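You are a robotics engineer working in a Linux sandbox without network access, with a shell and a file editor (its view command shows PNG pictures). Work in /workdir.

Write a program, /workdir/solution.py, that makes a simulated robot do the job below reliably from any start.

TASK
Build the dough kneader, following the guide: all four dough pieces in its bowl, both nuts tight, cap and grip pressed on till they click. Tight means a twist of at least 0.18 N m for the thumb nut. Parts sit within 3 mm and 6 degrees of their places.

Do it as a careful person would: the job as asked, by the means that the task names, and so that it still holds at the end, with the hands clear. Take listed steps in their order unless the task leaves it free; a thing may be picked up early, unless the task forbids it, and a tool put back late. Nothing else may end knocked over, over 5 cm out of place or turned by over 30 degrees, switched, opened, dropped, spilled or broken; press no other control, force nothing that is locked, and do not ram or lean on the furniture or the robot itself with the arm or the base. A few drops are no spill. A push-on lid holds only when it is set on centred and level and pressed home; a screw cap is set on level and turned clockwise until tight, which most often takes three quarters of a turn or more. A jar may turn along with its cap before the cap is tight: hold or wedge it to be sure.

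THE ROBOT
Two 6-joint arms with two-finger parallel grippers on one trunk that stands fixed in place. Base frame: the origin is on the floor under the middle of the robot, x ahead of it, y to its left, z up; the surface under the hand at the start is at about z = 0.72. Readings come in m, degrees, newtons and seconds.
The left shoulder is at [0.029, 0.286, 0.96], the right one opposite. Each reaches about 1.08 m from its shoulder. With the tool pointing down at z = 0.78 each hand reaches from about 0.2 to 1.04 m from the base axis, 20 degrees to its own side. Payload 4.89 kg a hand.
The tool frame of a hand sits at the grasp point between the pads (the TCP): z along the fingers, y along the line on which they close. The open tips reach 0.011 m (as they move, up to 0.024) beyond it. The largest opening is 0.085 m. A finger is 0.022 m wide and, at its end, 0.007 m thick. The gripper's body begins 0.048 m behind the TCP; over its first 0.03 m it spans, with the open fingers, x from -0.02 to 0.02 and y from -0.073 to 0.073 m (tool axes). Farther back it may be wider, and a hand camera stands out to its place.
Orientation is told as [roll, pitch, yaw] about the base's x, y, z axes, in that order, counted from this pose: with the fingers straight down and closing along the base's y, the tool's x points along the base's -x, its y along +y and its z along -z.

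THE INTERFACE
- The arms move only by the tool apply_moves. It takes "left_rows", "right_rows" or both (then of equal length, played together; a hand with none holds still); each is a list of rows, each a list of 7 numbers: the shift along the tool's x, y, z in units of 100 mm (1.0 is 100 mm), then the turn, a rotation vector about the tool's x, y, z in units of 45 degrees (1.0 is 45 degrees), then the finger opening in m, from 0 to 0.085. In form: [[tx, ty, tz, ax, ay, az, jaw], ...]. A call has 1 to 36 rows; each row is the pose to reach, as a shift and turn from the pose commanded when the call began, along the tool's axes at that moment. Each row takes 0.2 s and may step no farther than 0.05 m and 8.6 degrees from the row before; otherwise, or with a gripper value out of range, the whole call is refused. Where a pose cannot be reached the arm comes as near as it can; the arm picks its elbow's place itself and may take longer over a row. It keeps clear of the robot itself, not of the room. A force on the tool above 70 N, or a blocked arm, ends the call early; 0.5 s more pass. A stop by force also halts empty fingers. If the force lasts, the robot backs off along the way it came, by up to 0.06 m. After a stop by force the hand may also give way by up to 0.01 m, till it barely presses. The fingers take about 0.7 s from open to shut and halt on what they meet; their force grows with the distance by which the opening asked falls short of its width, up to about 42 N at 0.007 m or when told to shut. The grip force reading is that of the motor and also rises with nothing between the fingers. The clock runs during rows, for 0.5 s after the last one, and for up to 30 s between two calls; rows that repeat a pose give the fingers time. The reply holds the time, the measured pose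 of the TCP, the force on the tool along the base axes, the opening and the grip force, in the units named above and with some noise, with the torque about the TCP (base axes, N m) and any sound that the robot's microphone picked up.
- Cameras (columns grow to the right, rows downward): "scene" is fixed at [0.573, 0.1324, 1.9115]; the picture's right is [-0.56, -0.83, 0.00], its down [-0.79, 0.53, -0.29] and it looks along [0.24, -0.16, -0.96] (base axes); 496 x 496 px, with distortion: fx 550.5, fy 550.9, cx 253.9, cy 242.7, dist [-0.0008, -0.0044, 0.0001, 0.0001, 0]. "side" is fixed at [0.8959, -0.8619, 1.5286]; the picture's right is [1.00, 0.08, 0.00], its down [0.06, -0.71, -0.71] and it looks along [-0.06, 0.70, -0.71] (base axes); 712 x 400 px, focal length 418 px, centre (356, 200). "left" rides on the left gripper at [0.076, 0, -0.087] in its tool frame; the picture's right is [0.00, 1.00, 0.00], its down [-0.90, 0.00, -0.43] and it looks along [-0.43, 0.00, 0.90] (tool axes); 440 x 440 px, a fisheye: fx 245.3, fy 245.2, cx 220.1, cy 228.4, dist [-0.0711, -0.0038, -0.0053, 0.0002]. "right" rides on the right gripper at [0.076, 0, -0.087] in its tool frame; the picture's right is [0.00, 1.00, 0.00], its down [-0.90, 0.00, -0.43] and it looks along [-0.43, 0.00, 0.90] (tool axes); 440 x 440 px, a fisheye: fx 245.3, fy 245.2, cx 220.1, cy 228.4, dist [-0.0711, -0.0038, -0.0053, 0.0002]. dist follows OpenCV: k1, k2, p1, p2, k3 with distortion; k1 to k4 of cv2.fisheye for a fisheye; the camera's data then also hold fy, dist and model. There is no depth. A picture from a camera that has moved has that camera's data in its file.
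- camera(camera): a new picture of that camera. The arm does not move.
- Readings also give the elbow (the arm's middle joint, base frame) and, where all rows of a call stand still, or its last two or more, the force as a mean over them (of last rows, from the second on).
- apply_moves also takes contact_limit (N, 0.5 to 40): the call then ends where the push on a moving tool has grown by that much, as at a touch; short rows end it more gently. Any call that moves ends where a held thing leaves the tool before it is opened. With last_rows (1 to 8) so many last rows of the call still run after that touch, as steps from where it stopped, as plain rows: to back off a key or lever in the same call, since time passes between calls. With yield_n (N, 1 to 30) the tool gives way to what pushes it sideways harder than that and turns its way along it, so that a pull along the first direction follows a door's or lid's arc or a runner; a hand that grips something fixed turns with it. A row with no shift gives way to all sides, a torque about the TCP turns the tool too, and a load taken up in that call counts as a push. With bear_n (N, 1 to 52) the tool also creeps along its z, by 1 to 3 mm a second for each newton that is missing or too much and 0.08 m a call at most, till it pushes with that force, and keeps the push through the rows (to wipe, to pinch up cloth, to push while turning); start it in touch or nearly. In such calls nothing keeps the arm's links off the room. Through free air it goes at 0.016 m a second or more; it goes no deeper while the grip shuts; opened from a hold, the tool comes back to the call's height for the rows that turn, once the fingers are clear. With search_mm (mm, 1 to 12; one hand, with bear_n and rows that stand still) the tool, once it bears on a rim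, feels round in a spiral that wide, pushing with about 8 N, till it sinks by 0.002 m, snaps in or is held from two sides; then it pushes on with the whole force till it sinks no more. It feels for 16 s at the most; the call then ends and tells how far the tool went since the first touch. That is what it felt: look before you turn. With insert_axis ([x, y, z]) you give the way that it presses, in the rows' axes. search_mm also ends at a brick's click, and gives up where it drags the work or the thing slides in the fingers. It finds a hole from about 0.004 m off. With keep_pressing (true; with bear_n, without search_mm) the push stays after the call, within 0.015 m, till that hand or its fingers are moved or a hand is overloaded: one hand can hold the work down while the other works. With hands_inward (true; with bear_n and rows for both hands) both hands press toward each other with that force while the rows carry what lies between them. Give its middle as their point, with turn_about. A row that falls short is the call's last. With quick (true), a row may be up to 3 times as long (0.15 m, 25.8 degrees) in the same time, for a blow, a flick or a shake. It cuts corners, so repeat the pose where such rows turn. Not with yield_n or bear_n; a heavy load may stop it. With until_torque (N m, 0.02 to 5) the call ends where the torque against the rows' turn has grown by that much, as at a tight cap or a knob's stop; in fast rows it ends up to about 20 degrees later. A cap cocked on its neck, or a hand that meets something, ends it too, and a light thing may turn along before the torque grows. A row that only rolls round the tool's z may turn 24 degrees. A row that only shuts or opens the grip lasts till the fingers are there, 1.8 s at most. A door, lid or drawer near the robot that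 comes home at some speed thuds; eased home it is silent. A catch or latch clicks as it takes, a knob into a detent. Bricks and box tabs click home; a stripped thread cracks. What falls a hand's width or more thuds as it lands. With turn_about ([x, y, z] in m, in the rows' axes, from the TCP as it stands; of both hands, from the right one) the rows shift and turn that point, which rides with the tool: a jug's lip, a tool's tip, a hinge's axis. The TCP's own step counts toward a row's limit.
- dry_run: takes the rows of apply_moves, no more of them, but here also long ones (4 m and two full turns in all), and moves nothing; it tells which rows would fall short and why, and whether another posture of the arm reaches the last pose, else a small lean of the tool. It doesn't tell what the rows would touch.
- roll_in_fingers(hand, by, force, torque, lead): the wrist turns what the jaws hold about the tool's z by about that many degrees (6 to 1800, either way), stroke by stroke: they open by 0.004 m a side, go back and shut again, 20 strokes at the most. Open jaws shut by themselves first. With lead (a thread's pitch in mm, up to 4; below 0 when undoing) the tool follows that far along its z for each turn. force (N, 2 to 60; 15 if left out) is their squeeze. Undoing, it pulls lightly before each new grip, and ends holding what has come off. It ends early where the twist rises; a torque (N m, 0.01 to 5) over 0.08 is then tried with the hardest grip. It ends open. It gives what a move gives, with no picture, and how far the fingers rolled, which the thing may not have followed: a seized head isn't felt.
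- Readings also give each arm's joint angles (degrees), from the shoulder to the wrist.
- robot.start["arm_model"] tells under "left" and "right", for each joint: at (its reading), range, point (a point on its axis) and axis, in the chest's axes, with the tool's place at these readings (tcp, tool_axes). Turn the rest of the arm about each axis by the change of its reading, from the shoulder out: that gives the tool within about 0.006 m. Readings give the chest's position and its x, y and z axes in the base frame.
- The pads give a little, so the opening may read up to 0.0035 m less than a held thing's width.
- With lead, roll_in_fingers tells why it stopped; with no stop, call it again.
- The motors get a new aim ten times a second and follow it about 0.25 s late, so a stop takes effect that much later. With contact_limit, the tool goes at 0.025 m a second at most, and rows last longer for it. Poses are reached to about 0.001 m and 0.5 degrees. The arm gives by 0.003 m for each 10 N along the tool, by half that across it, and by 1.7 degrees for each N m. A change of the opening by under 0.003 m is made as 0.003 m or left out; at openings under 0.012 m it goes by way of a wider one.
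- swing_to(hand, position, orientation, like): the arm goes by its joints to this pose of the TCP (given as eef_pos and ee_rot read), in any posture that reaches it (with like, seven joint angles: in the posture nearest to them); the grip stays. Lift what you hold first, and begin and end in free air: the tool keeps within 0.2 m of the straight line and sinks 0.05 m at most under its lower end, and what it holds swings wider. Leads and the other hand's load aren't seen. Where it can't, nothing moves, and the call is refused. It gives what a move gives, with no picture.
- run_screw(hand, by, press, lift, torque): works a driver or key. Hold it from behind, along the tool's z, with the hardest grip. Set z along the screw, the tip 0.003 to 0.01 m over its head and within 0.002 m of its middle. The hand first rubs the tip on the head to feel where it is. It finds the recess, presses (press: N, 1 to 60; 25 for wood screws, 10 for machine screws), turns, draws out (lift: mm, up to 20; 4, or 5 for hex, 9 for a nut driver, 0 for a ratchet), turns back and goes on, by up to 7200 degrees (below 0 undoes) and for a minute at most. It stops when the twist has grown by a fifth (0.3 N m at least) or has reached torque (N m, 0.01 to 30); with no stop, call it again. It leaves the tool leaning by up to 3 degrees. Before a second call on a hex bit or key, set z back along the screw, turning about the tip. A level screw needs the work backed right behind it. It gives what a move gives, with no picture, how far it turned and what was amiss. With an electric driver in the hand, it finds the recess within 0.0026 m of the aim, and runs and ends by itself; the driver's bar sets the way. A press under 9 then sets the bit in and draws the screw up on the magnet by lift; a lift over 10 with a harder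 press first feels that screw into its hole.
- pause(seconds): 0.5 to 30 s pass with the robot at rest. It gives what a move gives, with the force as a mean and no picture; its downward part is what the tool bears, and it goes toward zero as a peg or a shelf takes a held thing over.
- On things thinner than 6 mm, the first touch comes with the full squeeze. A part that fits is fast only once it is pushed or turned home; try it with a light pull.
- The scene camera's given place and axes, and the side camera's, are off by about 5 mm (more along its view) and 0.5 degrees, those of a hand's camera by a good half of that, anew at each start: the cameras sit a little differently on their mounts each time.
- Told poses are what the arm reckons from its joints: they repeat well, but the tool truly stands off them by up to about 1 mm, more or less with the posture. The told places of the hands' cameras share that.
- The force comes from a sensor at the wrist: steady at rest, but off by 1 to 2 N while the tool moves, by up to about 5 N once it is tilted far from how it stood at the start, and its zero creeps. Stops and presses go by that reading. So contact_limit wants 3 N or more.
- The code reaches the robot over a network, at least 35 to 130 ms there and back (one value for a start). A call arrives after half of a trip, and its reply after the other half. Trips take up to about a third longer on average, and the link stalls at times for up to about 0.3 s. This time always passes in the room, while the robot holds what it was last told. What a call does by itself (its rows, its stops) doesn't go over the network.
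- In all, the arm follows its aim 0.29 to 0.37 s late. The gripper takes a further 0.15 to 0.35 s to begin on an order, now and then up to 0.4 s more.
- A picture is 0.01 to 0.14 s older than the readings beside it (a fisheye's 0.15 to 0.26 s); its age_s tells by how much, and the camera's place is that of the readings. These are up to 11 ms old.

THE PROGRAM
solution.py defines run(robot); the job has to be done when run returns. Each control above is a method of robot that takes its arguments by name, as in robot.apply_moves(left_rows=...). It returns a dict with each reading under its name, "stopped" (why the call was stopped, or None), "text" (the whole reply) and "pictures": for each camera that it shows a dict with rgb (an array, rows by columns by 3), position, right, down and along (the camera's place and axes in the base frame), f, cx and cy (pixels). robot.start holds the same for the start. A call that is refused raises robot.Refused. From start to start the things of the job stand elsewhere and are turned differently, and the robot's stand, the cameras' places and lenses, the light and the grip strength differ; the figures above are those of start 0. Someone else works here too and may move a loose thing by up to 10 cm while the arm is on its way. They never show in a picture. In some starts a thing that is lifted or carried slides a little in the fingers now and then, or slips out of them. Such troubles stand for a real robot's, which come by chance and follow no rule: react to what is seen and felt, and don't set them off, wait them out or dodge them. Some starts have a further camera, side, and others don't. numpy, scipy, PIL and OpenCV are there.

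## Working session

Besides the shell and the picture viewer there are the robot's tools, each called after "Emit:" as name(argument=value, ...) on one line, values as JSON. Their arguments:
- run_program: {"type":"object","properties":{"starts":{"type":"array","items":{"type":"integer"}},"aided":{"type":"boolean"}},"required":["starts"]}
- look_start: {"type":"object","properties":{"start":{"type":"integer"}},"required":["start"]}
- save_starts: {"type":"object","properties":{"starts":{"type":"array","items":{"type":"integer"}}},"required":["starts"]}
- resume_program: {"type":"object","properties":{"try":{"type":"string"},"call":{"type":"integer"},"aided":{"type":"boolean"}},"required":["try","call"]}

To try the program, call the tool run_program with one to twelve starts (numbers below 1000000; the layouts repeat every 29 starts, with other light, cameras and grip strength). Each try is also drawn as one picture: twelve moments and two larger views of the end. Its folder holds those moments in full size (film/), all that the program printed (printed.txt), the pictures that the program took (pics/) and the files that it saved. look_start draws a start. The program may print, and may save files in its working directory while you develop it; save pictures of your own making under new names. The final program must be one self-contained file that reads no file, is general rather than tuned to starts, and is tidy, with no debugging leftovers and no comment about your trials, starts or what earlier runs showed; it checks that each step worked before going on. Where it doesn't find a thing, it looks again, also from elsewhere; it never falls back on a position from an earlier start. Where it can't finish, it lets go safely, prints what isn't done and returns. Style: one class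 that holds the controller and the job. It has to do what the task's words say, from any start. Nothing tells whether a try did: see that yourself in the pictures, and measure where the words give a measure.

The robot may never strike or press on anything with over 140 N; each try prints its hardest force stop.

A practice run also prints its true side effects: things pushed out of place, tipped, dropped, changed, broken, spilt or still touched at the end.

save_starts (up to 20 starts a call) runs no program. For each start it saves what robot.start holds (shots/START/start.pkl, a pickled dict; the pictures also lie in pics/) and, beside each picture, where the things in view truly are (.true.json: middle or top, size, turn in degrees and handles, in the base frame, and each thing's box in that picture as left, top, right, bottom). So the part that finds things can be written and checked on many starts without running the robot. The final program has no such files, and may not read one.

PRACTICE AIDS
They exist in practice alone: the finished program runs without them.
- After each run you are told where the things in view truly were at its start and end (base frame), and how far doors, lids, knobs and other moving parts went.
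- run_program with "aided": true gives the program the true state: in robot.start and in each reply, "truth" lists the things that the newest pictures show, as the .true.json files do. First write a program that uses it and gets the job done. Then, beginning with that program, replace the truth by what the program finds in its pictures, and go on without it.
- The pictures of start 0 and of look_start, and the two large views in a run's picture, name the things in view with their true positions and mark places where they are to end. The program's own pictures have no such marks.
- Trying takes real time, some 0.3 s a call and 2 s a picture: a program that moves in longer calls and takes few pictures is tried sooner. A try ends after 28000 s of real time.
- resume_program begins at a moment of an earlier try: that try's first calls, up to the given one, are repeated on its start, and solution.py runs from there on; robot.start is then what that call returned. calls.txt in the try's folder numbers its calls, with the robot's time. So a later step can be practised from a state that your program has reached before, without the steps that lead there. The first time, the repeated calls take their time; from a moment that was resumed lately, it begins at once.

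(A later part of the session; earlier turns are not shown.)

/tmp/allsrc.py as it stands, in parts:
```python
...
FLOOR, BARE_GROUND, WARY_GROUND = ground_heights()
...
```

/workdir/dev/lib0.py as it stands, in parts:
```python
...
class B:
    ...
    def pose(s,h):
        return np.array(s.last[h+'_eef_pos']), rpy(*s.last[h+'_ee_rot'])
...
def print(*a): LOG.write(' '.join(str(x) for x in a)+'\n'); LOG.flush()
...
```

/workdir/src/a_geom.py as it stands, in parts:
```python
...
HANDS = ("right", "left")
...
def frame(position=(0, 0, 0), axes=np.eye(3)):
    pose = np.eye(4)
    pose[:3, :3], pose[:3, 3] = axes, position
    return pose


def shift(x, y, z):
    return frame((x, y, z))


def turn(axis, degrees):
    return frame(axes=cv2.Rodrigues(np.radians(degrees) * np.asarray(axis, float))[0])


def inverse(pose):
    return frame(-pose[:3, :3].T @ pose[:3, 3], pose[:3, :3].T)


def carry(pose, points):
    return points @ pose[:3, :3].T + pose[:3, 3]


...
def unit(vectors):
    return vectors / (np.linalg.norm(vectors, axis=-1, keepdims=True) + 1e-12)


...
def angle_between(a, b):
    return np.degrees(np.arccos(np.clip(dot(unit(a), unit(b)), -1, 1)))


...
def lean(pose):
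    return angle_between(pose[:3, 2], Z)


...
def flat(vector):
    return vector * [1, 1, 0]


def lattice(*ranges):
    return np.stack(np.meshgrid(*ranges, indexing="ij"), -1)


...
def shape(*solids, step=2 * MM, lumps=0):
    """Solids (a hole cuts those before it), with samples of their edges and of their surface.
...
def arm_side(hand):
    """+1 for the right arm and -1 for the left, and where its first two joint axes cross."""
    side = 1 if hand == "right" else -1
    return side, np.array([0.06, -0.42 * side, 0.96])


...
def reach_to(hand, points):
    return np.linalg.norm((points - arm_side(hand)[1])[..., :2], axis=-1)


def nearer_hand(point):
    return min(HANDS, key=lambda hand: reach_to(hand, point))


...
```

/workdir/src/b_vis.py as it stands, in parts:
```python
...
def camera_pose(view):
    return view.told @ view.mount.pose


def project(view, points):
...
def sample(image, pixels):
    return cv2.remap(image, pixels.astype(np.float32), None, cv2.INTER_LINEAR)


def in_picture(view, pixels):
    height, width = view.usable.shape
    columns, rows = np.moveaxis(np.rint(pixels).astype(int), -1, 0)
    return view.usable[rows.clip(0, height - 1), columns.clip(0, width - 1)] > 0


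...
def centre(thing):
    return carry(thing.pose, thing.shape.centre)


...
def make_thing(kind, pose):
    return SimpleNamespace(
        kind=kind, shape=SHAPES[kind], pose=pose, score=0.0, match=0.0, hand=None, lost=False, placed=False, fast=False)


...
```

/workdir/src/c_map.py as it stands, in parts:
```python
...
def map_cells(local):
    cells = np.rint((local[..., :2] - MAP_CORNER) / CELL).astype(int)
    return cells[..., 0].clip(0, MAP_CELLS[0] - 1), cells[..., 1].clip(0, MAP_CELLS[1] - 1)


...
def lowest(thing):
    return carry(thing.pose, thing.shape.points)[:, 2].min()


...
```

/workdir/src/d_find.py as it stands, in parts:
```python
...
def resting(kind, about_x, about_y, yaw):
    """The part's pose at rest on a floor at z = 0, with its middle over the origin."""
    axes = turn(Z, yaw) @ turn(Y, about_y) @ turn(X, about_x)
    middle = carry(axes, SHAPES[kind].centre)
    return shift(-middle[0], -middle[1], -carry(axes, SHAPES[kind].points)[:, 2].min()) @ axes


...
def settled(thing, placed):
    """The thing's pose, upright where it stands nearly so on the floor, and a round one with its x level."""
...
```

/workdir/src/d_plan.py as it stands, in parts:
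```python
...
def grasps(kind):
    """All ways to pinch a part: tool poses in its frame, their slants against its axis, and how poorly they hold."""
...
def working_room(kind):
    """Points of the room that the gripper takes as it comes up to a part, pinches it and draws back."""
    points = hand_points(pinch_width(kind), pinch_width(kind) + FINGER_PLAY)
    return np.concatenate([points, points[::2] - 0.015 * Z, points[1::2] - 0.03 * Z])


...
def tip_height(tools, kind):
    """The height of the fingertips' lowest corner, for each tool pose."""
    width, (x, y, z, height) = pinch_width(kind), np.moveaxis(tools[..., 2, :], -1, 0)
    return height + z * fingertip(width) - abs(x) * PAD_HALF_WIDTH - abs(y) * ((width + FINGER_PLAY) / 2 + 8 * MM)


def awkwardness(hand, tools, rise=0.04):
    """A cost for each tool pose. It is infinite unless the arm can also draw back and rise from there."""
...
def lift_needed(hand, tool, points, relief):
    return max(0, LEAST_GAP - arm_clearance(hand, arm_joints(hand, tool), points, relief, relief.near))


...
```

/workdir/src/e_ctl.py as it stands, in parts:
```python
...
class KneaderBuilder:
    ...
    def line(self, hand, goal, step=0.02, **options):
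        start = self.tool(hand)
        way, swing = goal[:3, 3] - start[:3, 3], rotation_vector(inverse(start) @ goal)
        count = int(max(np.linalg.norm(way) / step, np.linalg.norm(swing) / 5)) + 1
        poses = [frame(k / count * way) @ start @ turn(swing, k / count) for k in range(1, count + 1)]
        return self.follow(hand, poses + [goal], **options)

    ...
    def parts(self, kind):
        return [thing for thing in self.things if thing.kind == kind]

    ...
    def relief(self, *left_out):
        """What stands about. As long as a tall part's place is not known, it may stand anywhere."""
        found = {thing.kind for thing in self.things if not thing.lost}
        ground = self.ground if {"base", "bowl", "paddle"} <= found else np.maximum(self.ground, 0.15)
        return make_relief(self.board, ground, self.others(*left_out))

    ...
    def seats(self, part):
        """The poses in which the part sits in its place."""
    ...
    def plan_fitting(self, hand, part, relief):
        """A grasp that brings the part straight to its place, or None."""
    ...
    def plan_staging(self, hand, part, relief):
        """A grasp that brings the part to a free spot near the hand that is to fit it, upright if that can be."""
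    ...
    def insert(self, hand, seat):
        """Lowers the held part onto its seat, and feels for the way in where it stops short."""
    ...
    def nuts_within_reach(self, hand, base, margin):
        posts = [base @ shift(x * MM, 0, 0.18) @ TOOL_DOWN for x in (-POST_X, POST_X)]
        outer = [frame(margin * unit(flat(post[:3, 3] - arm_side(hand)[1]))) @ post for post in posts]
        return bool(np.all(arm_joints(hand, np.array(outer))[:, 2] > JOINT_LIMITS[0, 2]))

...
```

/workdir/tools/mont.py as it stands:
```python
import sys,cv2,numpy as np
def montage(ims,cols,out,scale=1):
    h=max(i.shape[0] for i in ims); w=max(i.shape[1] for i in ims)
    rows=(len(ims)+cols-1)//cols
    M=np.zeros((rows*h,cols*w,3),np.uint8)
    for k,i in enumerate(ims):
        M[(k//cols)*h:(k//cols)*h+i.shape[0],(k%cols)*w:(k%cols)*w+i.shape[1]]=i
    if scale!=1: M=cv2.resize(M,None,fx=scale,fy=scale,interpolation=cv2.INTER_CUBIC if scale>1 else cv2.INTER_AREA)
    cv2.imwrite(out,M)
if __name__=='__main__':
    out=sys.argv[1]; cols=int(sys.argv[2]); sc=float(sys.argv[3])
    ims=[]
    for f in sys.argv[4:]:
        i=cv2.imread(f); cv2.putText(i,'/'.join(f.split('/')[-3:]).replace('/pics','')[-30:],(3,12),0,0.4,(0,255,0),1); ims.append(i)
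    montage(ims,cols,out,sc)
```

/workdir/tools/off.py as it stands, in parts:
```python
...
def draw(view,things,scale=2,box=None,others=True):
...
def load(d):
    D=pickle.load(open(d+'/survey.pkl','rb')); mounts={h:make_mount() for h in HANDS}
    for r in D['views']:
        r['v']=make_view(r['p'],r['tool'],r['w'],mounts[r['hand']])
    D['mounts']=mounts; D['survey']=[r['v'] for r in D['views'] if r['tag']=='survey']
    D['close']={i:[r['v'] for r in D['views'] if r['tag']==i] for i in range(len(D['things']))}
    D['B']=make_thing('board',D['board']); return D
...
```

```bash
cd /workdir && cat > /tmp/p2.py <<'EOF'
import sys; sys.path.insert(0,'/workdir/tools')
from full import *
cv2.setNumThreads(1)
class R: start={}
def tl(t): return f'tilt{angle_between(t[:3,2],-Z):.0f}'
for n in sys.argv[1].split(','):
    bp,m,T=pickle.load(open(f'/tmp/cal2_{n}.pkl','rb'))
    b=KneaderBuilder(R); b.board=make_thing('board',bp); b.things=[make_thing(k,p) for k,p in T]
    for t in b.things: t.pose=settled(t,False)
    base=b.part('base'); H=nearer_hand(centre(base))
    ok=b.nuts_within_reach(H,base.pose,0.012)
    print('== start',n,'layout',int(n)%29,H,'reach ok',ok,[t.kind for t in b.things].count('dough'))
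    if not ok:
        while not b.nuts_within_reach(H,base.pose,0.028): base.pose=frame(0.005*unit(flat(arm_side(H)[1]-centre(base))))@base.pose
    for kind in GUIDE_ORDER:
        for part in b.parts(kind):
            out=f'{kind} lean{lean(part.pose):.0f}:'
            for it in range(5):
                t0=time.time(); hand=nearer_hand(centre(part))
                for b.ground in (WARY_GROUND,BARE_GROUND):
                    f=b.plan_fitting(hand,part,b.relief(part)); tr=f or b.plan_staging(hand,part,b.relief(part))
                    if tr: break
                if not tr: out+=f' NONE({hand},{time.time()-t0:.1f}s)'; part.pose=b.seats(part)[0] if kind!='dough' else part.pose; part.placed=True; break
                out+=f" [{hand[0]} {'FIT' if f else 'stage'}{'' if b.ground is WARY_GROUND else ' bare'} {tl(part.pose@tr.grasp)}>{tl(tr.goal@tr.grasp)} ->lean{lean(tr.goal):.0f}"
                if kind=='dough' and f: out+=f" gap{(lowest(make_thing('dough',tr.goal))-b.part('bowl').pose[2,3]-0.0035)*1000:.0f}"
                out+=f' {time.time()-t0:.1f}s]'
                part.pose=tr.goal
                if f: part.placed=True; break
                part.pose=settled(part,False)
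            print('  ',out,flush=True)
EOF
export OMP_NUM_THREADS=1 OPENBLAS_NUM_THREADS=1; (python /tmp/p2.py 29,30,31,34,36,38 > /tmp/o1.txt 2>&1 & python /tmp/p2.py 40,43,44,52,53,55 > /tmp/o2.txt 2>&1; wait); cat /tmp/o1.txt /tmp/o2.txt
```

```text
== start 29 layout 0 right reach ok True 4
   bowl lean0: [l FIT tilt16>tilt15 ->lean2 0.3s]
   paddle lean0: [r FIT tilt15>tilt16 ->lean2 0.3s]
   dough lean0: [l FIT tilt0>tilt0 ->lean0 gap33 0.7s]
   dough lean0: [l FIT tilt0>tilt0 ->lean0 gap33 0.5s]
   dough lean0: [l FIT tilt0>tilt0 ->lean0 gap38 0.3s]
   dough lean0: [l FIT tilt0>tilt0 ->lean0 gap38 0.2s]
   bar lean0: [r FIT tilt0>tilt2 ->lean2 0.2s]
   nut lean0: [r stage tilt22>tilt23 ->lean0 0.4s] [r FIT tilt0>tilt2 ->lean2 0.0s]
   nut lean0: [r stage tilt22>tilt23 ->lean0 0.2s] [r FIT tilt0>tilt2 ->lean2 0.0s]
   bush lean0: [r FIT tilt0>tilt2 ->lean2 0.4s]
   crank lean0: [r FIT tilt0>tilt2 ->lean2 0.2s]
   cap lean0: [r FIT tilt0>tilt2 ->lean2 0.2s]
   grip lean86: [l stage tilt41>tilt45 ->lean0 0.4s] [r FIT tilt0>tilt2 ->lean2 0.1s]
== start 30 layout 1 right reach ok True 4
   bowl lean1: [r FIT tilt16>tilt16 ->lean0 0.2s]
   paddle lean0: [r FIT tilt0>tilt0 ->lean0 0.0s]
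   dough lean0: [r FIT tilt0>tilt0 ->lean0 gap32 0.6s]
   dough lean0: [r FIT tilt0>tilt0 ->lean0 gap36 0.5s]
   dough lean0: [r FIT tilt0>tilt0 ->lean0 gap36 0.4s]
   dough lean0: [r FIT tilt0>tilt0 ->lean0 gap36 0.2s]
   bar lean0: [r FIT tilt0>tilt0 ->lean0 0.0s]
   nut lean0: [r FIT tilt0>tilt0 ->lean0 0.1s]
   nut lean0: [r FIT tilt0>tilt0 ->lean0 0.0s]
   bush lean59: [r stage tilt14>tilt45 ->lean0 0.3s] [r FIT tilt0>tilt0 ->lean0 0.6s]
   crank lean1: [r FIT tilt1>tilt0 ->lean0 0.0s]
   cap lean0: [r FIT bare tilt0>tilt0 ->lean0 1.8s]
   grip lean85: [r stage tilt3>tilt4 ->lean86 0.2s] [r stage tilt41>tilt45 ->lean0 0.2s] [r FIT tilt0>tilt0 ->lean0 0.1s]
== start 31 layout 2 right reach ok True 4
   bowl lean0: [l FIT tilt16>tilt16 ->lean0 0.1s]
   paddle lean0: [r FIT tilt0>tilt0 ->lean0 0.0s]
   dough lean0: [l FIT tilt0>tilt0 ->lean0 gap35 0.6s]
   dough lean0: [l FIT tilt0>tilt10 ->lean10 gap42 0.5s]
   dough lean0: [l FIT tilt0>tilt10 ->lean10 gap43 0.3s]
   dough lean0: [r FIT tilt0>tilt0 ->lean0 gap36 0.2s]
   bar lean0: [r FIT tilt0>tilt0 ->lean0 0.0s]
   nut lean0: [r FIT tilt0>tilt0 ->lean0 0.1s]
   nut lean90: NONE(right,0.6s)
   bush lean0: [r FIT tilt0>tilt0 ->lean0 0.4s]
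   crank lean8: [r FIT tilt8>tilt0 ->lean0 0.0s]
   cap lean0: [r FIT tilt0>tilt0 ->lean0 0.0s]
   grip lean85: [l stage tilt40>tilt45 ->lean0 0.2s] [r FIT tilt0>tilt0 ->lean0 0.1s]
== start 34 layout 5 right reach ok False 4
   bowl lean1: [l FIT tilt16>tilt16 ->lean0 0.1s]
   paddle lean0: [r FIT tilt0>tilt0 ->lean0 0.0s]
   dough lean0: [l FIT tilt0>tilt0 ->lean0 gap35 0.6s]
   dough lean0: [l FIT tilt0>tilt10 ->lean10 gap41 0.4s]
   dough lean0: [l FIT tilt0>tilt10 ->lean10 gap44 0.3s]
   dough lean0: [r FIT tilt0>tilt0 ->lean0 gap36 0.2s]
   bar lean0: [r FIT tilt0>tilt0 ->lean0 0.0s]
   nut lean50: [r stage tilt17>tilt23 ->lean90 0.2s] [r stage tilt0>tilt0 ->lean90 0.2s] [r stage tilt0>tilt0 ->lean90 0.2s] [r stage tilt0>tilt0 ->lean90 0.2s] [r stage tilt0>tilt0 ->lean90 0.2s]
   nut lean90: [r stage tilt0>tilt0 ->lean90 0.2s] [r stage tilt0>tilt0 ->lean90 0.2s] [r stage tilt0>tilt0 ->lean90 0.2s] [r stage tilt0>tilt0 ->lean90 0.2s] [r stage tilt0>tilt0 ->lean90 0.2s]
   bush lean60: [r FIT tilt45>tilt15 ->lean0 0.1s]
   crank lean2: [r FIT tilt2>tilt0 ->lean0 0.0s]
   cap lean0: [r FIT tilt0>tilt0 ->lean0 0.0s]
   grip lean86: [l stage tilt4>tilt4 ->lean86 0.2s] [r stage tilt41>tilt45 ->lean0 0.2s] [r FIT tilt0>tilt0 ->lean0 0.1s]
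== start 36 layout 7 right reach ok True 4
   bowl lean0: [l FIT tilt16>tilt16 ->lean1 0.1s]
   paddle lean0: [r FIT tilt0>tilt1 ->lean1 0.0s]
   dough lean0: [l FIT tilt0>tilt0 ->lean0 gap36 0.6s]
   dough lean0: [l FIT tilt0>tilt10 ->lean10 gap45 0.4s]
   dough lean0: [l stage tilt0>tilt0 ->lean0 1.2s] [r FIT tilt0>tilt0 ->lean0 gap34 0.4s]
   dough lean0: [l stage tilt0>tilt0 ->lean0 1.0s] [r FIT tilt0>tilt0 ->lean0 gap34 0.2s]
   bar lean0: [r FIT tilt0>tilt1 ->lean1 0.0s]
   nut lean0: [r stage tilt7>tilt8 ->lean0 0.3s] [r FIT tilt0>tilt1 ->lean1 0.1s]
   nut lean0: [r FIT tilt0>tilt1 ->lean1 0.0s]
   bush lean180: [r stage bare tilt0>tilt0 ->lean180 0.6s] [r stage tilt0>tilt0 ->lean180 0.2s] [r stage tilt0>tilt0 ->lean180 0.2s] [r stage tilt0>tilt0 ->lean180 0.2s] [r stage tilt0>tilt0 ->lean180 0.2s]
   crank lean3: [r FIT tilt3>tilt1 ->lean1 0.0s]
   cap lean0: [r FIT tilt7>tilt7 ->lean1 0.1s]
   grip lean86: [l stage tilt4>tilt4 ->lean86 0.2s] [r stage tilt4>tilt4 ->lean86 0.2s] [r stage tilt41>tilt45 ->lean0 0.2s] [r FIT tilt0>tilt1 ->lean1 0.1s]
== start 38 layout 9 right reach ok False 4
   bowl lean1: [l FIT tilt16>tilt16 ->lean0 0.1s]
   paddle lean0: [r FIT tilt7>tilt7 ->lean0 0.0s]
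   dough lean0: [l FIT tilt0>tilt0 ->lean0 gap36 0.5s]
   dough lean0: [l FIT tilt0>tilt0 ->lean0 gap36 0.4s]
   dough lean0: [l FIT tilt0>tilt10 ->lean10 gap43 0.3s]
   dough lean0: [r FIT tilt0>tilt0 ->lean0 gap36 0.2s]
   bar lean0: [r FIT tilt0>tilt0 ->lean0 0.0s]
   nut lean0: [r stage tilt15>tilt15 ->lean0 0.2s] [r FIT tilt0>tilt0 ->lean0 0.0s]
   nut lean0: [r stage tilt15>tilt15 ->lean0 0.3s] [r FIT tilt0>tilt0 ->lean0 0.0s]
   bush lean0: [r FIT tilt0>tilt0 ->lean0 0.5s]
   crank lean2: NONE(right,0.6s)
   cap lean0: [r FIT tilt0>tilt0 ->lean0 0.0s]
   grip lean86: [l stage bare tilt41>tilt45 ->lean0 0.8s] [r FIT tilt0>tilt0 ->lean0 0.1s]
== start 40 layout 11 right reach ok False 4
   bowl lean1: [l FIT tilt15>tilt16 ->lean0 0.3s]
   paddle lean0: [r FIT tilt0>tilt0 ->lean0 0.3s]
   dough lean0: [l FIT tilt0>tilt0 ->lean0 gap34 0.7s]
   dough lean0: [l FIT tilt0>tilt0 ->lean0 gap35 0.5s]
   dough lean0: [l FIT tilt0>tilt0 ->lean0 gap36 0.3s]
   dough lean0: NONE(right,20.1s)
   bar lean0: [r FIT tilt0>tilt0 ->lean0 0.2s]
   nut lean0: [r FIT tilt0>tilt0 ->lean0 0.2s]
   nut lean0: [r FIT tilt0>tilt0 ->lean0 0.0s]
   bush lean60: [r stage tilt15>tilt45 ->lean0 0.4s] [r FIT tilt0>tilt0 ->lean0 0.2s]
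   crank lean0: [r FIT tilt0>tilt0 ->lean0 0.2s]
   cap lean0: [r FIT tilt0>tilt0 ->lean0 0.2s]
   grip lean86: [l stage bare tilt41>tilt45 ->lean0 1.1s] [r FIT tilt0>tilt0 ->lean0 0.1s]
== start 43 layout 14 right reach ok True 4
   bowl lean1: [l FIT tilt16>tilt15 ->lean2 0.1s]
   paddle lean0: [r FIT tilt15>tilt16 ->lean2 0.0s]
   dough lean0: [l FIT tilt0>tilt0 ->lean0 gap34 0.6s]
   dough lean0: [l FIT tilt0>tilt0 ->lean0 gap34 0.4s]
   dough lean0: [l FIT tilt0>tilt0 ->lean0 gap37 0.3s]
   dough lean0: [r FIT tilt0>tilt0 ->lean0 gap37 0.2s]
   bar lean0: [r FIT tilt0>tilt2 ->lean2 0.0s]
   nut lean0: [r stage tilt30>tilt30 ->lean0 0.2s] [r FIT tilt0>tilt2 ->lean2 0.1s]
   nut lean0: [r stage tilt22>tilt23 ->lean0 0.2s] [r FIT tilt0>tilt2 ->lean2 0.0s]
   bush lean59: [r FIT tilt44>tilt15 ->lean2 0.1s]
   crank lean0: [r FIT tilt7>tilt9 ->lean2 0.0s]
   cap lean0: [r FIT tilt0>tilt2 ->lean2 0.0s]
   grip lean85: [l stage tilt18>tilt18 ->lean86 0.3s] [r stage tilt41>tilt45 ->lean0 0.2s] [r FIT tilt0>tilt2 ->lean2 0.1s]
== start 44 layout 15 right reach ok True 4
   bowl lean1: [l FIT tilt16>tilt16 ->lean0 0.1s]
   paddle lean0: [r FIT tilt0>tilt0 ->lean0 0.0s]
   dough lean0: [l FIT tilt0>tilt0 ->lean0 gap34 0.5s]
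   dough lean0: [l FIT tilt0>tilt0 ->lean0 gap34 0.4s]
   dough lean0: [l FIT tilt0>tilt0 ->lean0 gap35 0.3s]
   dough lean0: [l FIT tilt0>tilt0 ->lean0 gap36 0.2s]
   bar lean0: [r FIT tilt0>tilt0 ->lean0 0.0s]
   nut lean48: [r stage tilt19>tilt23 ->lean90 0.2s] [r stage tilt0>tilt0 ->lean90 0.2s] [r stage tilt0>tilt0 ->lean90 0.2s] [r stage tilt0>tilt0 ->lean90 0.2s] [r stage tilt0>tilt0 ->lean90 0.2s]
   nut lean0: [r FIT tilt0>tilt0 ->lean0 0.0s]
   bush lean0: [r FIT tilt0>tilt0 ->lean0 0.4s]
   crank lean0: [r FIT tilt0>tilt0 ->lean0 0.0s]
   cap lean0: [r FIT tilt0>tilt0 ->lean0 0.0s]
   grip lean85: [l stage tilt13>tilt12 ->lean86 0.2s] [r stage tilt41>tilt45 ->lean0 0.2s] [r FIT tilt0>tilt0 ->lean0 0.1s]
== start 52 layout 23 right reach ok True 4
   bowl lean1: [l FIT tilt16>tilt16 ->lean0 0.1s]
   paddle lean0: [r FIT tilt0>tilt0 ->lean0 0.0s]
   dough lean0: [l FIT tilt0>tilt10 ->lean10 gap38 0.5s]
   dough lean0: [l stage tilt0>tilt0 ->lean0 1.3s] [r FIT tilt0>tilt0 ->lean0 gap36 0.4s]
   dough lean0: [l stage tilt0>tilt0 ->lean0 1.0s] [r FIT tilt0>tilt0 ->lean0 gap36 0.3s]
   dough lean0: [r FIT tilt0>tilt0 ->lean0 gap36 0.2s]
   bar lean0: [r FIT tilt0>tilt0 ->lean0 0.0s]
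   nut lean51: [r stage tilt16>tilt23 ->lean90 0.2s] [r stage tilt0>tilt0 ->lean90 0.2s] [r stage tilt0>tilt0 ->lean90 0.2s] [r stage tilt0>tilt0 ->lean90 0.2s] [r stage tilt0>tilt0 ->lean90 0.2s]
   nut lean0: [r FIT tilt0>tilt0 ->lean0 0.1s]
   bush lean0: [r FIT tilt0>tilt0 ->lean0 0.2s]
   crank lean0: [r FIT tilt0>tilt0 ->lean0 0.0s]
   cap lean0: [r FIT tilt0>tilt0 ->lean0 0.0s]
   grip lean86: [l stage tilt4>tilt4 ->lean86 0.2s] [r stage tilt41>tilt45 ->lean0 0.2s] [r FIT tilt0>tilt0 ->lean0 0.1s]
== start 53 layout 24 right reach ok False 4
   bowl lean1: [l FIT tilt16>tilt16 ->lean0 0.1s]
   paddle lean0: [r FIT tilt0>tilt0 ->lean0 0.0s]
   dough lean0: [l FIT tilt0>tilt0 ->lean0 gap36 0.5s]
   dough lean0: [l FIT tilt0>tilt0 ->lean0 gap35 0.4s]
   dough lean0: [l FIT tilt0>tilt0 ->lean0 gap36 0.3s]
   dough lean0: [l stage tilt0>tilt0 ->lean0 1.1s] [r FIT tilt0>tilt0 ->lean0 gap34 0.2s]
   bar lean0: [r FIT tilt0>tilt0 ->lean0 0.0s]
   nut lean0: [r stage tilt7>tilt8 ->lean0 0.3s] [r FIT tilt0>tilt0 ->lean0 0.0s]
   nut lean0: [r FIT tilt0>tilt0 ->lean0 0.0s]
   bush lean180: [r stage tilt0>tilt0 ->lean180 0.2s] [r stage tilt0>tilt0 ->lean180 0.2s] [r stage tilt0>tilt0 ->lean180 0.2s] [r stage tilt0>tilt0 ->lean180 0.2s] [r stage tilt0>tilt0 ->lean180 0.2s]
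   crank lean1: [r FIT tilt1>tilt0 ->lean0 0.0s]
   cap lean0: [r FIT tilt0>tilt0 ->lean0 0.0s]
   grip lean87: [l stage tilt18>tilt19 ->lean86 0.3s] [r stage tilt41>tilt45 ->lean0 0.2s] [r FIT tilt0>tilt0 ->lean0 0.1s]
== start 55 layout 26 right reach ok False 4
   bowl lean1: [l FIT tilt16>tilt16 ->lean0 0.1s]
   paddle lean0: [r FIT tilt7>tilt7 ->lean0 0.0s]
   dough lean0: [l FIT tilt0>tilt0 ->lean0 gap35 0.5s]
   dough lean0: [l FIT tilt0>tilt10 ->lean10 gap44 0.4s]
   dough lean0: [l stage tilt0>tilt0 ->lean0 1.2s] [r FIT tilt0>tilt0 ->lean0 gap35 0.3s]
   dough lean0: [r FIT tilt0>tilt0 ->lean0 gap36 0.2s]
   bar lean0: [r FIT tilt0>tilt0 ->lean0 0.0s]
   nut lean50: [r stage tilt25>tilt15 ->lean90 0.2s] [r stage tilt0>tilt0 ->lean90 0.2s] [r stage tilt0>tilt0 ->lean90 0.2s] [r stage tilt0>tilt0 ->lean90 0.2s] [r stage tilt0>tilt0 ->lean90 0.2s]
   nut lean0: [r stage tilt15>tilt15 ->lean0 0.2s] [r FIT tilt0>tilt0 ->lean0 0.0s]
   bush lean0: [r FIT tilt0>tilt0 ->lean0 0.5s]
   crank lean9: [r FIT tilt9>tilt0 ->lean0 0.0s]
   cap lean179: [r stage tilt1>tilt1 ->lean179 0.3s] [r stage tilt44>tilt45 ->lean90 0.2s] [r stage tilt45>tilt45 ->lean0 0.1s] [r FIT tilt0>tilt0 ->lean0 0.0s]
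   grip lean86: [l stage tilt41>tilt45 ->lean0 0.2s] [r FIT tilt0>tilt0 ->lean0 0.1s]
```

```bash
cd /workdir && cat > /tmp/p3.py <<'EOF'
import sys; sys.path.insert(0,'/workdir/tools')
from full import *
for kind,ax,goal_ax in (('nut',90,0),('bush',180,90),('bush',90,0),('cap',90,0)):
    part=make_thing(kind,shift(0.75,-0.3,0.729)@resting(kind,ax,0,30)); part.pose=settled(part,False)
    poses,sl,c=grasps(kind); picks=part.pose@poses
    a=awkwardness('right',picks); th=tip_height(picks,kind)-lowest(part)
    u=np.isfinite(a)&(th>LEAST_GAP); print(kind,'usable',u.sum(),sorted(set(sl[u].tolist())))
    goals=np.array([shift(0.7,-0.3,0.729)@turn(Z,y)@resting(kind,goal_ax,0,0) for y in range(0,360,15)])
    pl=goals@poses[u,None]; a2=awkwardness('right',pl); th2=tip_height(pl,kind)-0.729
    print(np.isfinite(a2).sum(), th2[np.isfinite(a2)].max() if np.isfinite(a2).any() else None)
    print('lowest',lowest(part),lowest(make_thing(kind,goals[0])))
EOF
python /tmp/p3.py
```

```text
nut usable 344 [45.0, 52.5, 60.0, 67.5, 75.0, 82.5, 90.0, 97.5, 105.0, 112.5, 120.0, 127.5, 135.0]
352 0.007450505063388402
lowest 0.729 0.729
bush usable 161 [165.0, 172.5, 180.0]
0 None
lowest 0.729 0.729
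bush usable 528 [45.0, 52.5, 60.0, 67.5, 75.0, 82.5, 90.0, 97.5, 105.0, 112.5, 120.0, 127.5, 135.0]
528 0.010600505063388388
lowest 0.729 0.729
cap usable 184 [45.0, 52.5, 60.0, 67.5, 75.0, 82.5, 90.0, 97.5, 105.0, 112.5, 120.0, 127.5, 135.0]
176 0.0012155050633884112
lowest 0.729 0.729
```

```bash
cd /workdir && cat > /tmp/p3.py <<'EOF'
import sys; sys.path.insert(0,'/workdir/tools')
from full import *
class R: start={}
bp,m,T=pickle.load(open(f'/tmp/cal2_34.pkl','rb'))
b=KneaderBuilder(R); b.board=make_thing('board',bp); b.things=[make_thing(k,p) for k,p in T]
for t in b.things: t.pose=settled(t,False)
for part in b.parts('nut'):
    print(part.pose.round(3))
    poses,sl,c=grasps('nut'); picks=part.pose@poses
    a=awkwardness('right',picks); th=tip_height(picks,'nut')-lowest(part)
    u=np.isfinite(a)&(th>LEAST_GAP); print('usable',u.sum(),sorted(set(sl[u].tolist())))
    rel=b.relief(part); room=working_room('nut')
    for s in sorted(set(sl[u].tolist())): print(s,min(lift_needed('right',p,room,rel) for p in picks[u&(sl==s)]))
    print(lowest(part))
n='31'
for n,kind in (('31','nut'),('38','crank'),('40','dough')):
    bp,m,T=pickle.load(open(f'/tmp/cal2_{n}.pkl','rb'))
    for k,p in T:
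        if k==kind: print(n,k,p[:3,3].round(3),lean(p).round(1),reach_to('right',p[:3,3]).round(3),carry(inverse(bp),p[:3,3]).round(3))
EOF
python /tmp/p3.py; python tools/mont.py 2>/dev/null; cat tools/mont.py; ls shots/2/pics
```

```text
[[ 0.82  -0.366  0.44   0.985]
 [ 0.573  0.524 -0.63  -0.589]
 [ 0.     0.769  0.64   0.728]
 [ 0.     0.     0.     1.   ]]
usable 250 [45.0, 52.5, 60.0, 67.5, 75.0, 82.5, 90.0, 97.5]
45.0 0.010428787116082394
52.5 0
60.0 0
67.5 0
75.0 0
82.5 0
90.0 0
97.5 0
0.7204177285606889
[[ 0.993 -0.001 -0.119  0.92 ]
 [-0.119 -0.005 -0.993 -0.597]
 [ 0.     1.    -0.005  0.734]
 [ 0.     0.     0.     1.   ]]
usable 280 [52.5, 60.0, 67.5, 75.0, 82.5, 90.0, 97.5, 105.0, 112.5, 120.0, 127.5, 135.0]
52.5 0.06269452425945796
60.0 0.049397789132833304
67.5 0.019700490805521918
75.0 0
82.5 0
90.0 0
97.5 0
105.0 0
112.5 0
120.0 0
127.5 0
135.0 3.297247013087578e-05
0.7204217213918817
31 nut [ 0.914 -0.538  0.73 ] 0.3 0.862 [ 0.093 -0.388  0.01 ]
31 nut [ 1.001 -0.406  0.734] 90.1 0.941 [ 0.18  -0.255  0.014]
38 crank [ 0.76  -0.142  0.73 ] 2.0 0.753 [-0.113 -0.091  0.01 ]
40 dough [0.674 0.366 0.73 ] 7.2 0.998 [-0.149  0.416  0.01 ]
40 dough [0.595 0.296 0.723] 5.4 0.894 [-0.228  0.346  0.003]
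40 dough [0.668 0.156 0.729] 7.6 0.837 [-0.156  0.206  0.009]
40 dough [ 0.699 -0.06   0.73 ] 7.9 0.733 [-0.124 -0.01   0.01 ]
import sys,cv2,numpy as np
def montage(ims,cols,out,scale=1):
    h=max(i.shape[0] for i in ims); w=max(i.shape[1] for i in ims)
    rows=(len(ims)+cols-1)//cols
    M=np.zeros((rows*h,cols*w,3),np.uint8)
    for k,i in enumerate(ims):
        M[(k//cols)*h:(k//cols)*h+i.shape[0],(k%cols)*w:(k%cols)*w+i.shape[1]]=i
    if scale!=1: M=cv2.resize(M,None,fx=scale,fy=scale,interpolation=cv2.INTER_CUBIC if scale>1 else cv2.INTER_AREA)
    cv2.imwrite(out,M)
if __name__=='__main__':
    out=sys.argv[1]; cols=int(sys.argv[2]); sc=float(sys.argv[3])
    ims=[]
    for f in sys.argv[4:]:
        i=cv2.imread(f); cv2.putText(i,'/'.join(f.split('/')[-3:]).replace('/pics','')[-30:],(3,12),0,0.4,(0,255,0),1); ims.append(i)
    montage(ims,cols,out,sc)
000_left.json
000_left.png
000_left.true.json
000_right.json
000_right.png
000_right.true.json
000_scene.json
000_scene.png
000_scene.true.json
000_side.json
000_side.png
000_side.true.json
```

```bash
cd /workdir && cat > /tmp/p3.py <<'EOF'
import sys; sys.path.insert(0,'/workdir/tools')
from full import *
class R: start={}
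bp,m,T=pickle.load(open(f'/tmp/cal2_34.pkl','rb'))
b=KneaderBuilder(R); b.board=make_thing('board',bp); b.things=[make_thing(k,p) for k,p in T]
for t in b.things: t.pose=settled(t,False)
part=b.parts('nut')[1]
tr=b.plan_staging('right',part,b.relief(part)); part.pose=tr.goal; part.pose=settled(part,False)
print(part.pose.round(3))
poses,sl,c=grasps('nut'); picks=part.pose@poses
a=awkwardness('right',picks); th=tip_height(picks,'nut')-lowest(part)
u=np.isfinite(a)&(th>LEAST_GAP); print('usable',u.sum(),sorted(set(sl[u].tolist())))
rel=b.relief(part); room=working_room('nut')
for s in sorted(set(sl[u].tolist())): print(s,min(lift_needed('right',p,room,rel) for p in picks[u&(sl==s)]))
for p in picks[u&(sl==45)][:6]:
    P=carry(p,room); l=carry(rel.to_board,P); h=l[:,2]-rel.near[map_cells(l)]; print(angle_between(p[:3,2],-Z),p[:3,2].round(2),p[:3,0].round(2),h.min(),room[h.argmin()],l[h.argmin()],lift_needed('right',p,room,rel))
EOF
python /tmp/p3.py; python tools/mont.py v/a.png 3 1 shots/2/pics/000_scene.png shots/9/pics/000_scene.png shots/11/pics/000_scene.png
```

```text
[[-0.259 -0.     0.966  0.516]
 [ 0.966 -0.     0.259 -0.218]
 [ 0.     1.     0.     0.734]
 [ 0.     0.     0.     1.   ]]
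usable 196 [45.0, 52.5, 60.0, 67.5, 75.0, 82.5, 90.0, 97.5, 105.0, 112.5, 120.0, 127.5, 135.0]
45.0 0.03120019740752464
52.5 0
60.0 0
67.5 0
75.0 0
82.5 0
90.0 0
97.5 0
105.0 0
112.5 0
120.0 0
127.5 0
135.0 0
45.000000000114596 [-0.68 -0.18 -0.71] [-0.68 -0.18  0.71] 0.003991231640096737 [-0.011       0.02175     0.02373333] [-0.29887001 -0.04373845  0.00399123] 0.03120019740752464
45.000000000114596 [-0.68 -0.18 -0.71] [-0.68 -0.18  0.71] 0.0018699112865153689 [-0.011       0.02175     0.02373333] [-0.30091941 -0.04428612  0.00186991] 0.03328630631720506
45.000000000114596 [-0.68 -0.18 -0.71] [-0.68 -0.18  0.71] 0.003991231655450678 [-0.011       0.02175     0.02373333] [-0.29573019 -0.04289938  0.00399123] 0.031203028612797865
45.000000000114596 [-0.68 -0.18 -0.71] [-0.68 -0.18  0.71] 0.0018699113018693092 [-0.011       0.02175     0.02373333] [-0.29777959 -0.04344705  0.00186991] 0.033321517745752295
45.000000000114596 [-0.68 -0.18 -0.71] [-0.68 -0.18  0.71] -0.0023065699868971556 [-0.038       0.038      -0.20272727] [-0.12363799  0.01990981  0.14503118] 0.031203028597443814
45.000000000114596 [-0.68 -0.18 -0.71] [-0.68 -0.18  0.71] 0.0018699113172232495 [-0.011       0.02175     0.02373333] [-0.29463977 -0.04260799  0.00186991] 0.033324348951025075
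```

View /workdir/v/a.png

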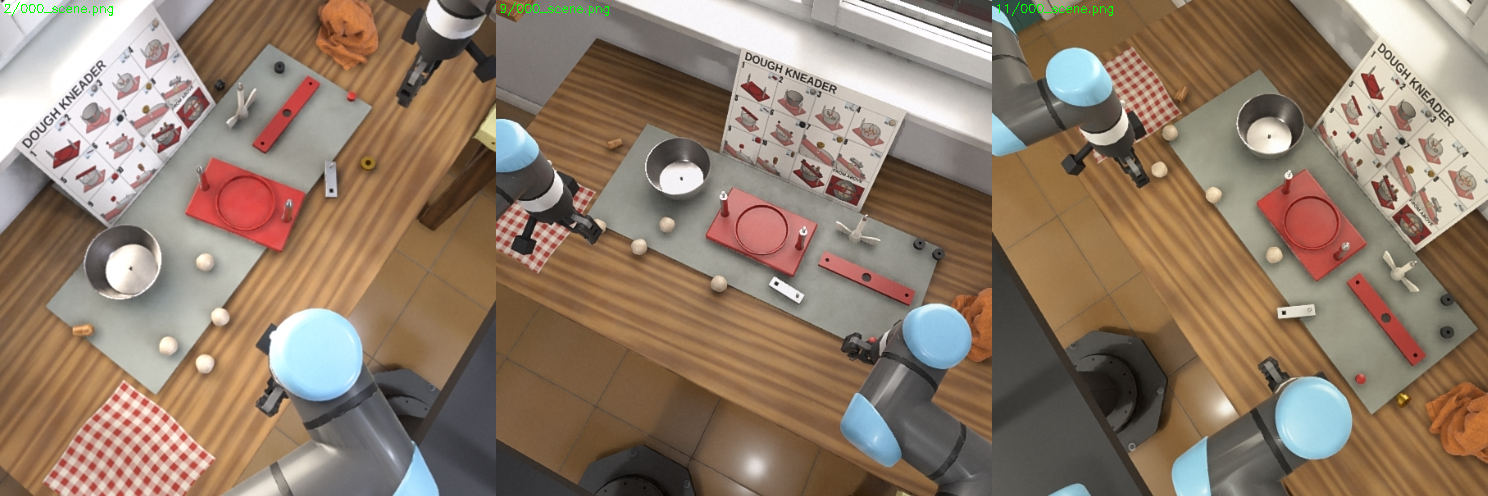

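```bash
cd /workdir && cat > /tmp/p4.py <<'EOF'
import sys; sys.path.insert(0,'/workdir/tools')
from off import *
D=load('/workdir/runs/012_start31')
bp,m,T=pickle.load(open('/tmp/cal2_31.pkl','rb'))
ims=[]
for i,t in enumerate(D['things']):
    if t['name']=='thumb nut' and t['tilt']>45:
        print(t,(inverse(bp)@T[i][1]).round(3))
        ims+=[draw(v,[],1) for v in D['close'][i]]
montage(ims,3,'v/a.png')
EOF
python /tmp/p4.py; python - <<'EOF'
import json,glob,numpy as np
for s in range(29):
    T={}
    for f in glob.glob(f'/workdir/shots/{s}/pics/*.true.json'):
        d=json.load(open(f)); d=d['things'] if isinstance(d,dict) and 'things' in d else d
        for t in d:
            T[(t['name'],tuple(np.round(t['centre'],2)))]=t
    print(s,[(k[0],t['centre'],t['yaw'],t['tilt']) for k,t in T.items() if k[0] in('thumb nut',) and t['tilt']>20], [(t['centre'][:2],t['yaw']) for k,t in T.items() if k[0]=='kneader base'])
EOF
```

```text
{'name': 'thumb nut', 'centre': [1.011, -0.407, 0.733], 'size': [0.029, 0.029, 0.018], 'yaw': 83.0, 'tilt': 90, 'foot_top_z': [0.714, 0.752]} [[ 0.115 -0.005  0.993  0.18 ]
 [ 0.992 -0.053 -0.115 -0.255]
 [ 0.053  0.999 -0.002  0.014]
 [ 0.     0.     0.     1.   ]]
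0 [] [([0.747, -0.055], -19.0)]
1 [] [([0.546, -0.546], -135.0)]
2 [('thumb nut', [1.011, -0.407, 0.733], 83.0, 90)] [([0.761, -0.18], 14.0)]
3 [] [([0.822, -0.1], -90.0)]
4 [('thumb nut', [1.014, -0.388, 0.733], -83.0, 90)] [([0.753, -0.104], 92.0)]
5 [('thumb nut', [0.989, -0.595, 0.733], 50.0, 50), ('thumb nut', [0.918, -0.606, 0.733], 173.0, 90)] [([0.815, -0.122], -176.0)]
6 [] [([0.772, -0.1], -90.0)]
7 [] [([0.801, -0.165], -6.0)]
8 [] [([0.822, -0.1], -90.0)]
9 [] [([0.872, -0.05], -90.0)]
10 [] [([0.546, -0.546], -135.0)]
11 [] [([0.822, -0.05], -90.0)]
12 [] [([0.755, -0.153], -91.0)]
13 [] [([0.846, -0.068], 1.0)]
14 [] [([0.723, -0.185], -5.0)]
15 [('thumb nut', [0.995, -0.514, 0.733], -175.0, 48)] [([0.718, -0.134], -176.0)]
16 [] [([0.732, -0.066], 0.0)]
17 [] [([0.745, -0.061], 3.0)]
18 [] [([0.756, -0.138], -17.0)]
19 [] [([0.785, -0.052], -28.0)]
20 [('thumb nut', [1.006, -0.358, 0.733], 111.0, 90)] [([0.822, -0.1], -90.0)]
21 [('thumb nut', [1.007, -0.348, 0.733], 83.0, 90), ('thumb nut', [1.006, -0.49, 0.733], 89.0, 90)] [([0.722, -0.068], -11.0)]
22 [] [([0.767, -0.107], -89.0)]
23 [('thumb nut', [0.996, -0.523, 0.733], -43.0, 52)] [([0.822, -0.15], -90.0)]
24 [] [([0.822, -0.05], -90.0)]
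25 [] [([0.822, -0.05], -90.0)]
26 [('thumb nut', [1.046, -0.44, 0.733], 108.0, 47)] [([0.872, -0.1], -90.0)]
27 [('thumb nut', [1.007, -0.531, 0.733], 78.0, 90)] [([0.822, -0.1], -90.0)]
28 [] [([0.752, -0.078], -165.0)]
```

View /workdir/v/a.png

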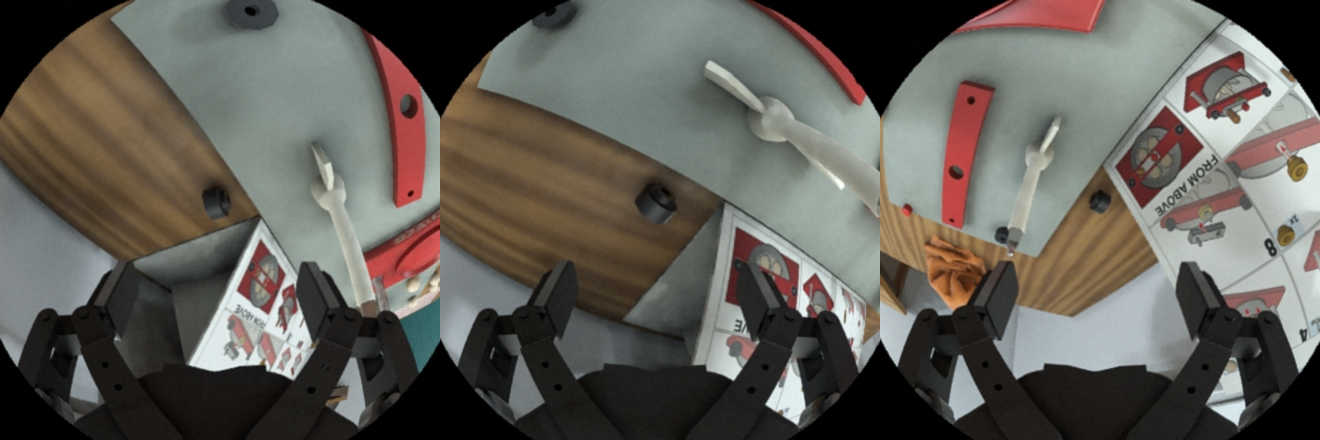

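```bash
cd /workdir && cat > /tmp/p4.py <<'EOF'
import sys; sys.path.insert(0,'/workdir/tools')
from off import *
ims=[]
for n in ('31','29','30','34','55','40'):
    D=load('/workdir/runs/012_start'+n)
    bp,m,T=pickle.load(open(f'/tmp/cal2_{n}.pkl','rb'))
    for h in HANDS: D['mounts'][h].pose=m[h]
    # plane of the guide's face: slope guess
    P=carry(bp,lattice(np.arange(0.30,0.10,-0.001),np.arange(0.32,-0.32,-0.001),[0.0])[:,:,0])
    out=np.zeros(P.shape,np.float32); best=np.zeros(P.shape[:2])-9
    for v in D['survey']:
        px=project(v,P); c=camera_pose(v)[:3,3]; w=in_picture(v,px)*(1-np.linalg.norm(P-c,axis=-1))-10*~in_picture(v,px)
        im=sample(v.image,px); out[w>best]=im[w>best]; best=np.maximum(best,w)
    im=out.clip(0,255).astype(np.uint8)[:,:,::-1].copy()
    for y in (-0.235,-0.215,0.215,0.235): cv2.line(im,(int((0.32-y)*1000),110),(int((0.32-y)*1000),160),(0,255,0),1)
    cv2.line(im,(0,135),(60,135),(0,255,0),1)
    ims.append(im)
montage(ims,2,'v/a.png')
EOF
python /tmp/p4.py
```

```text
(no output)
```

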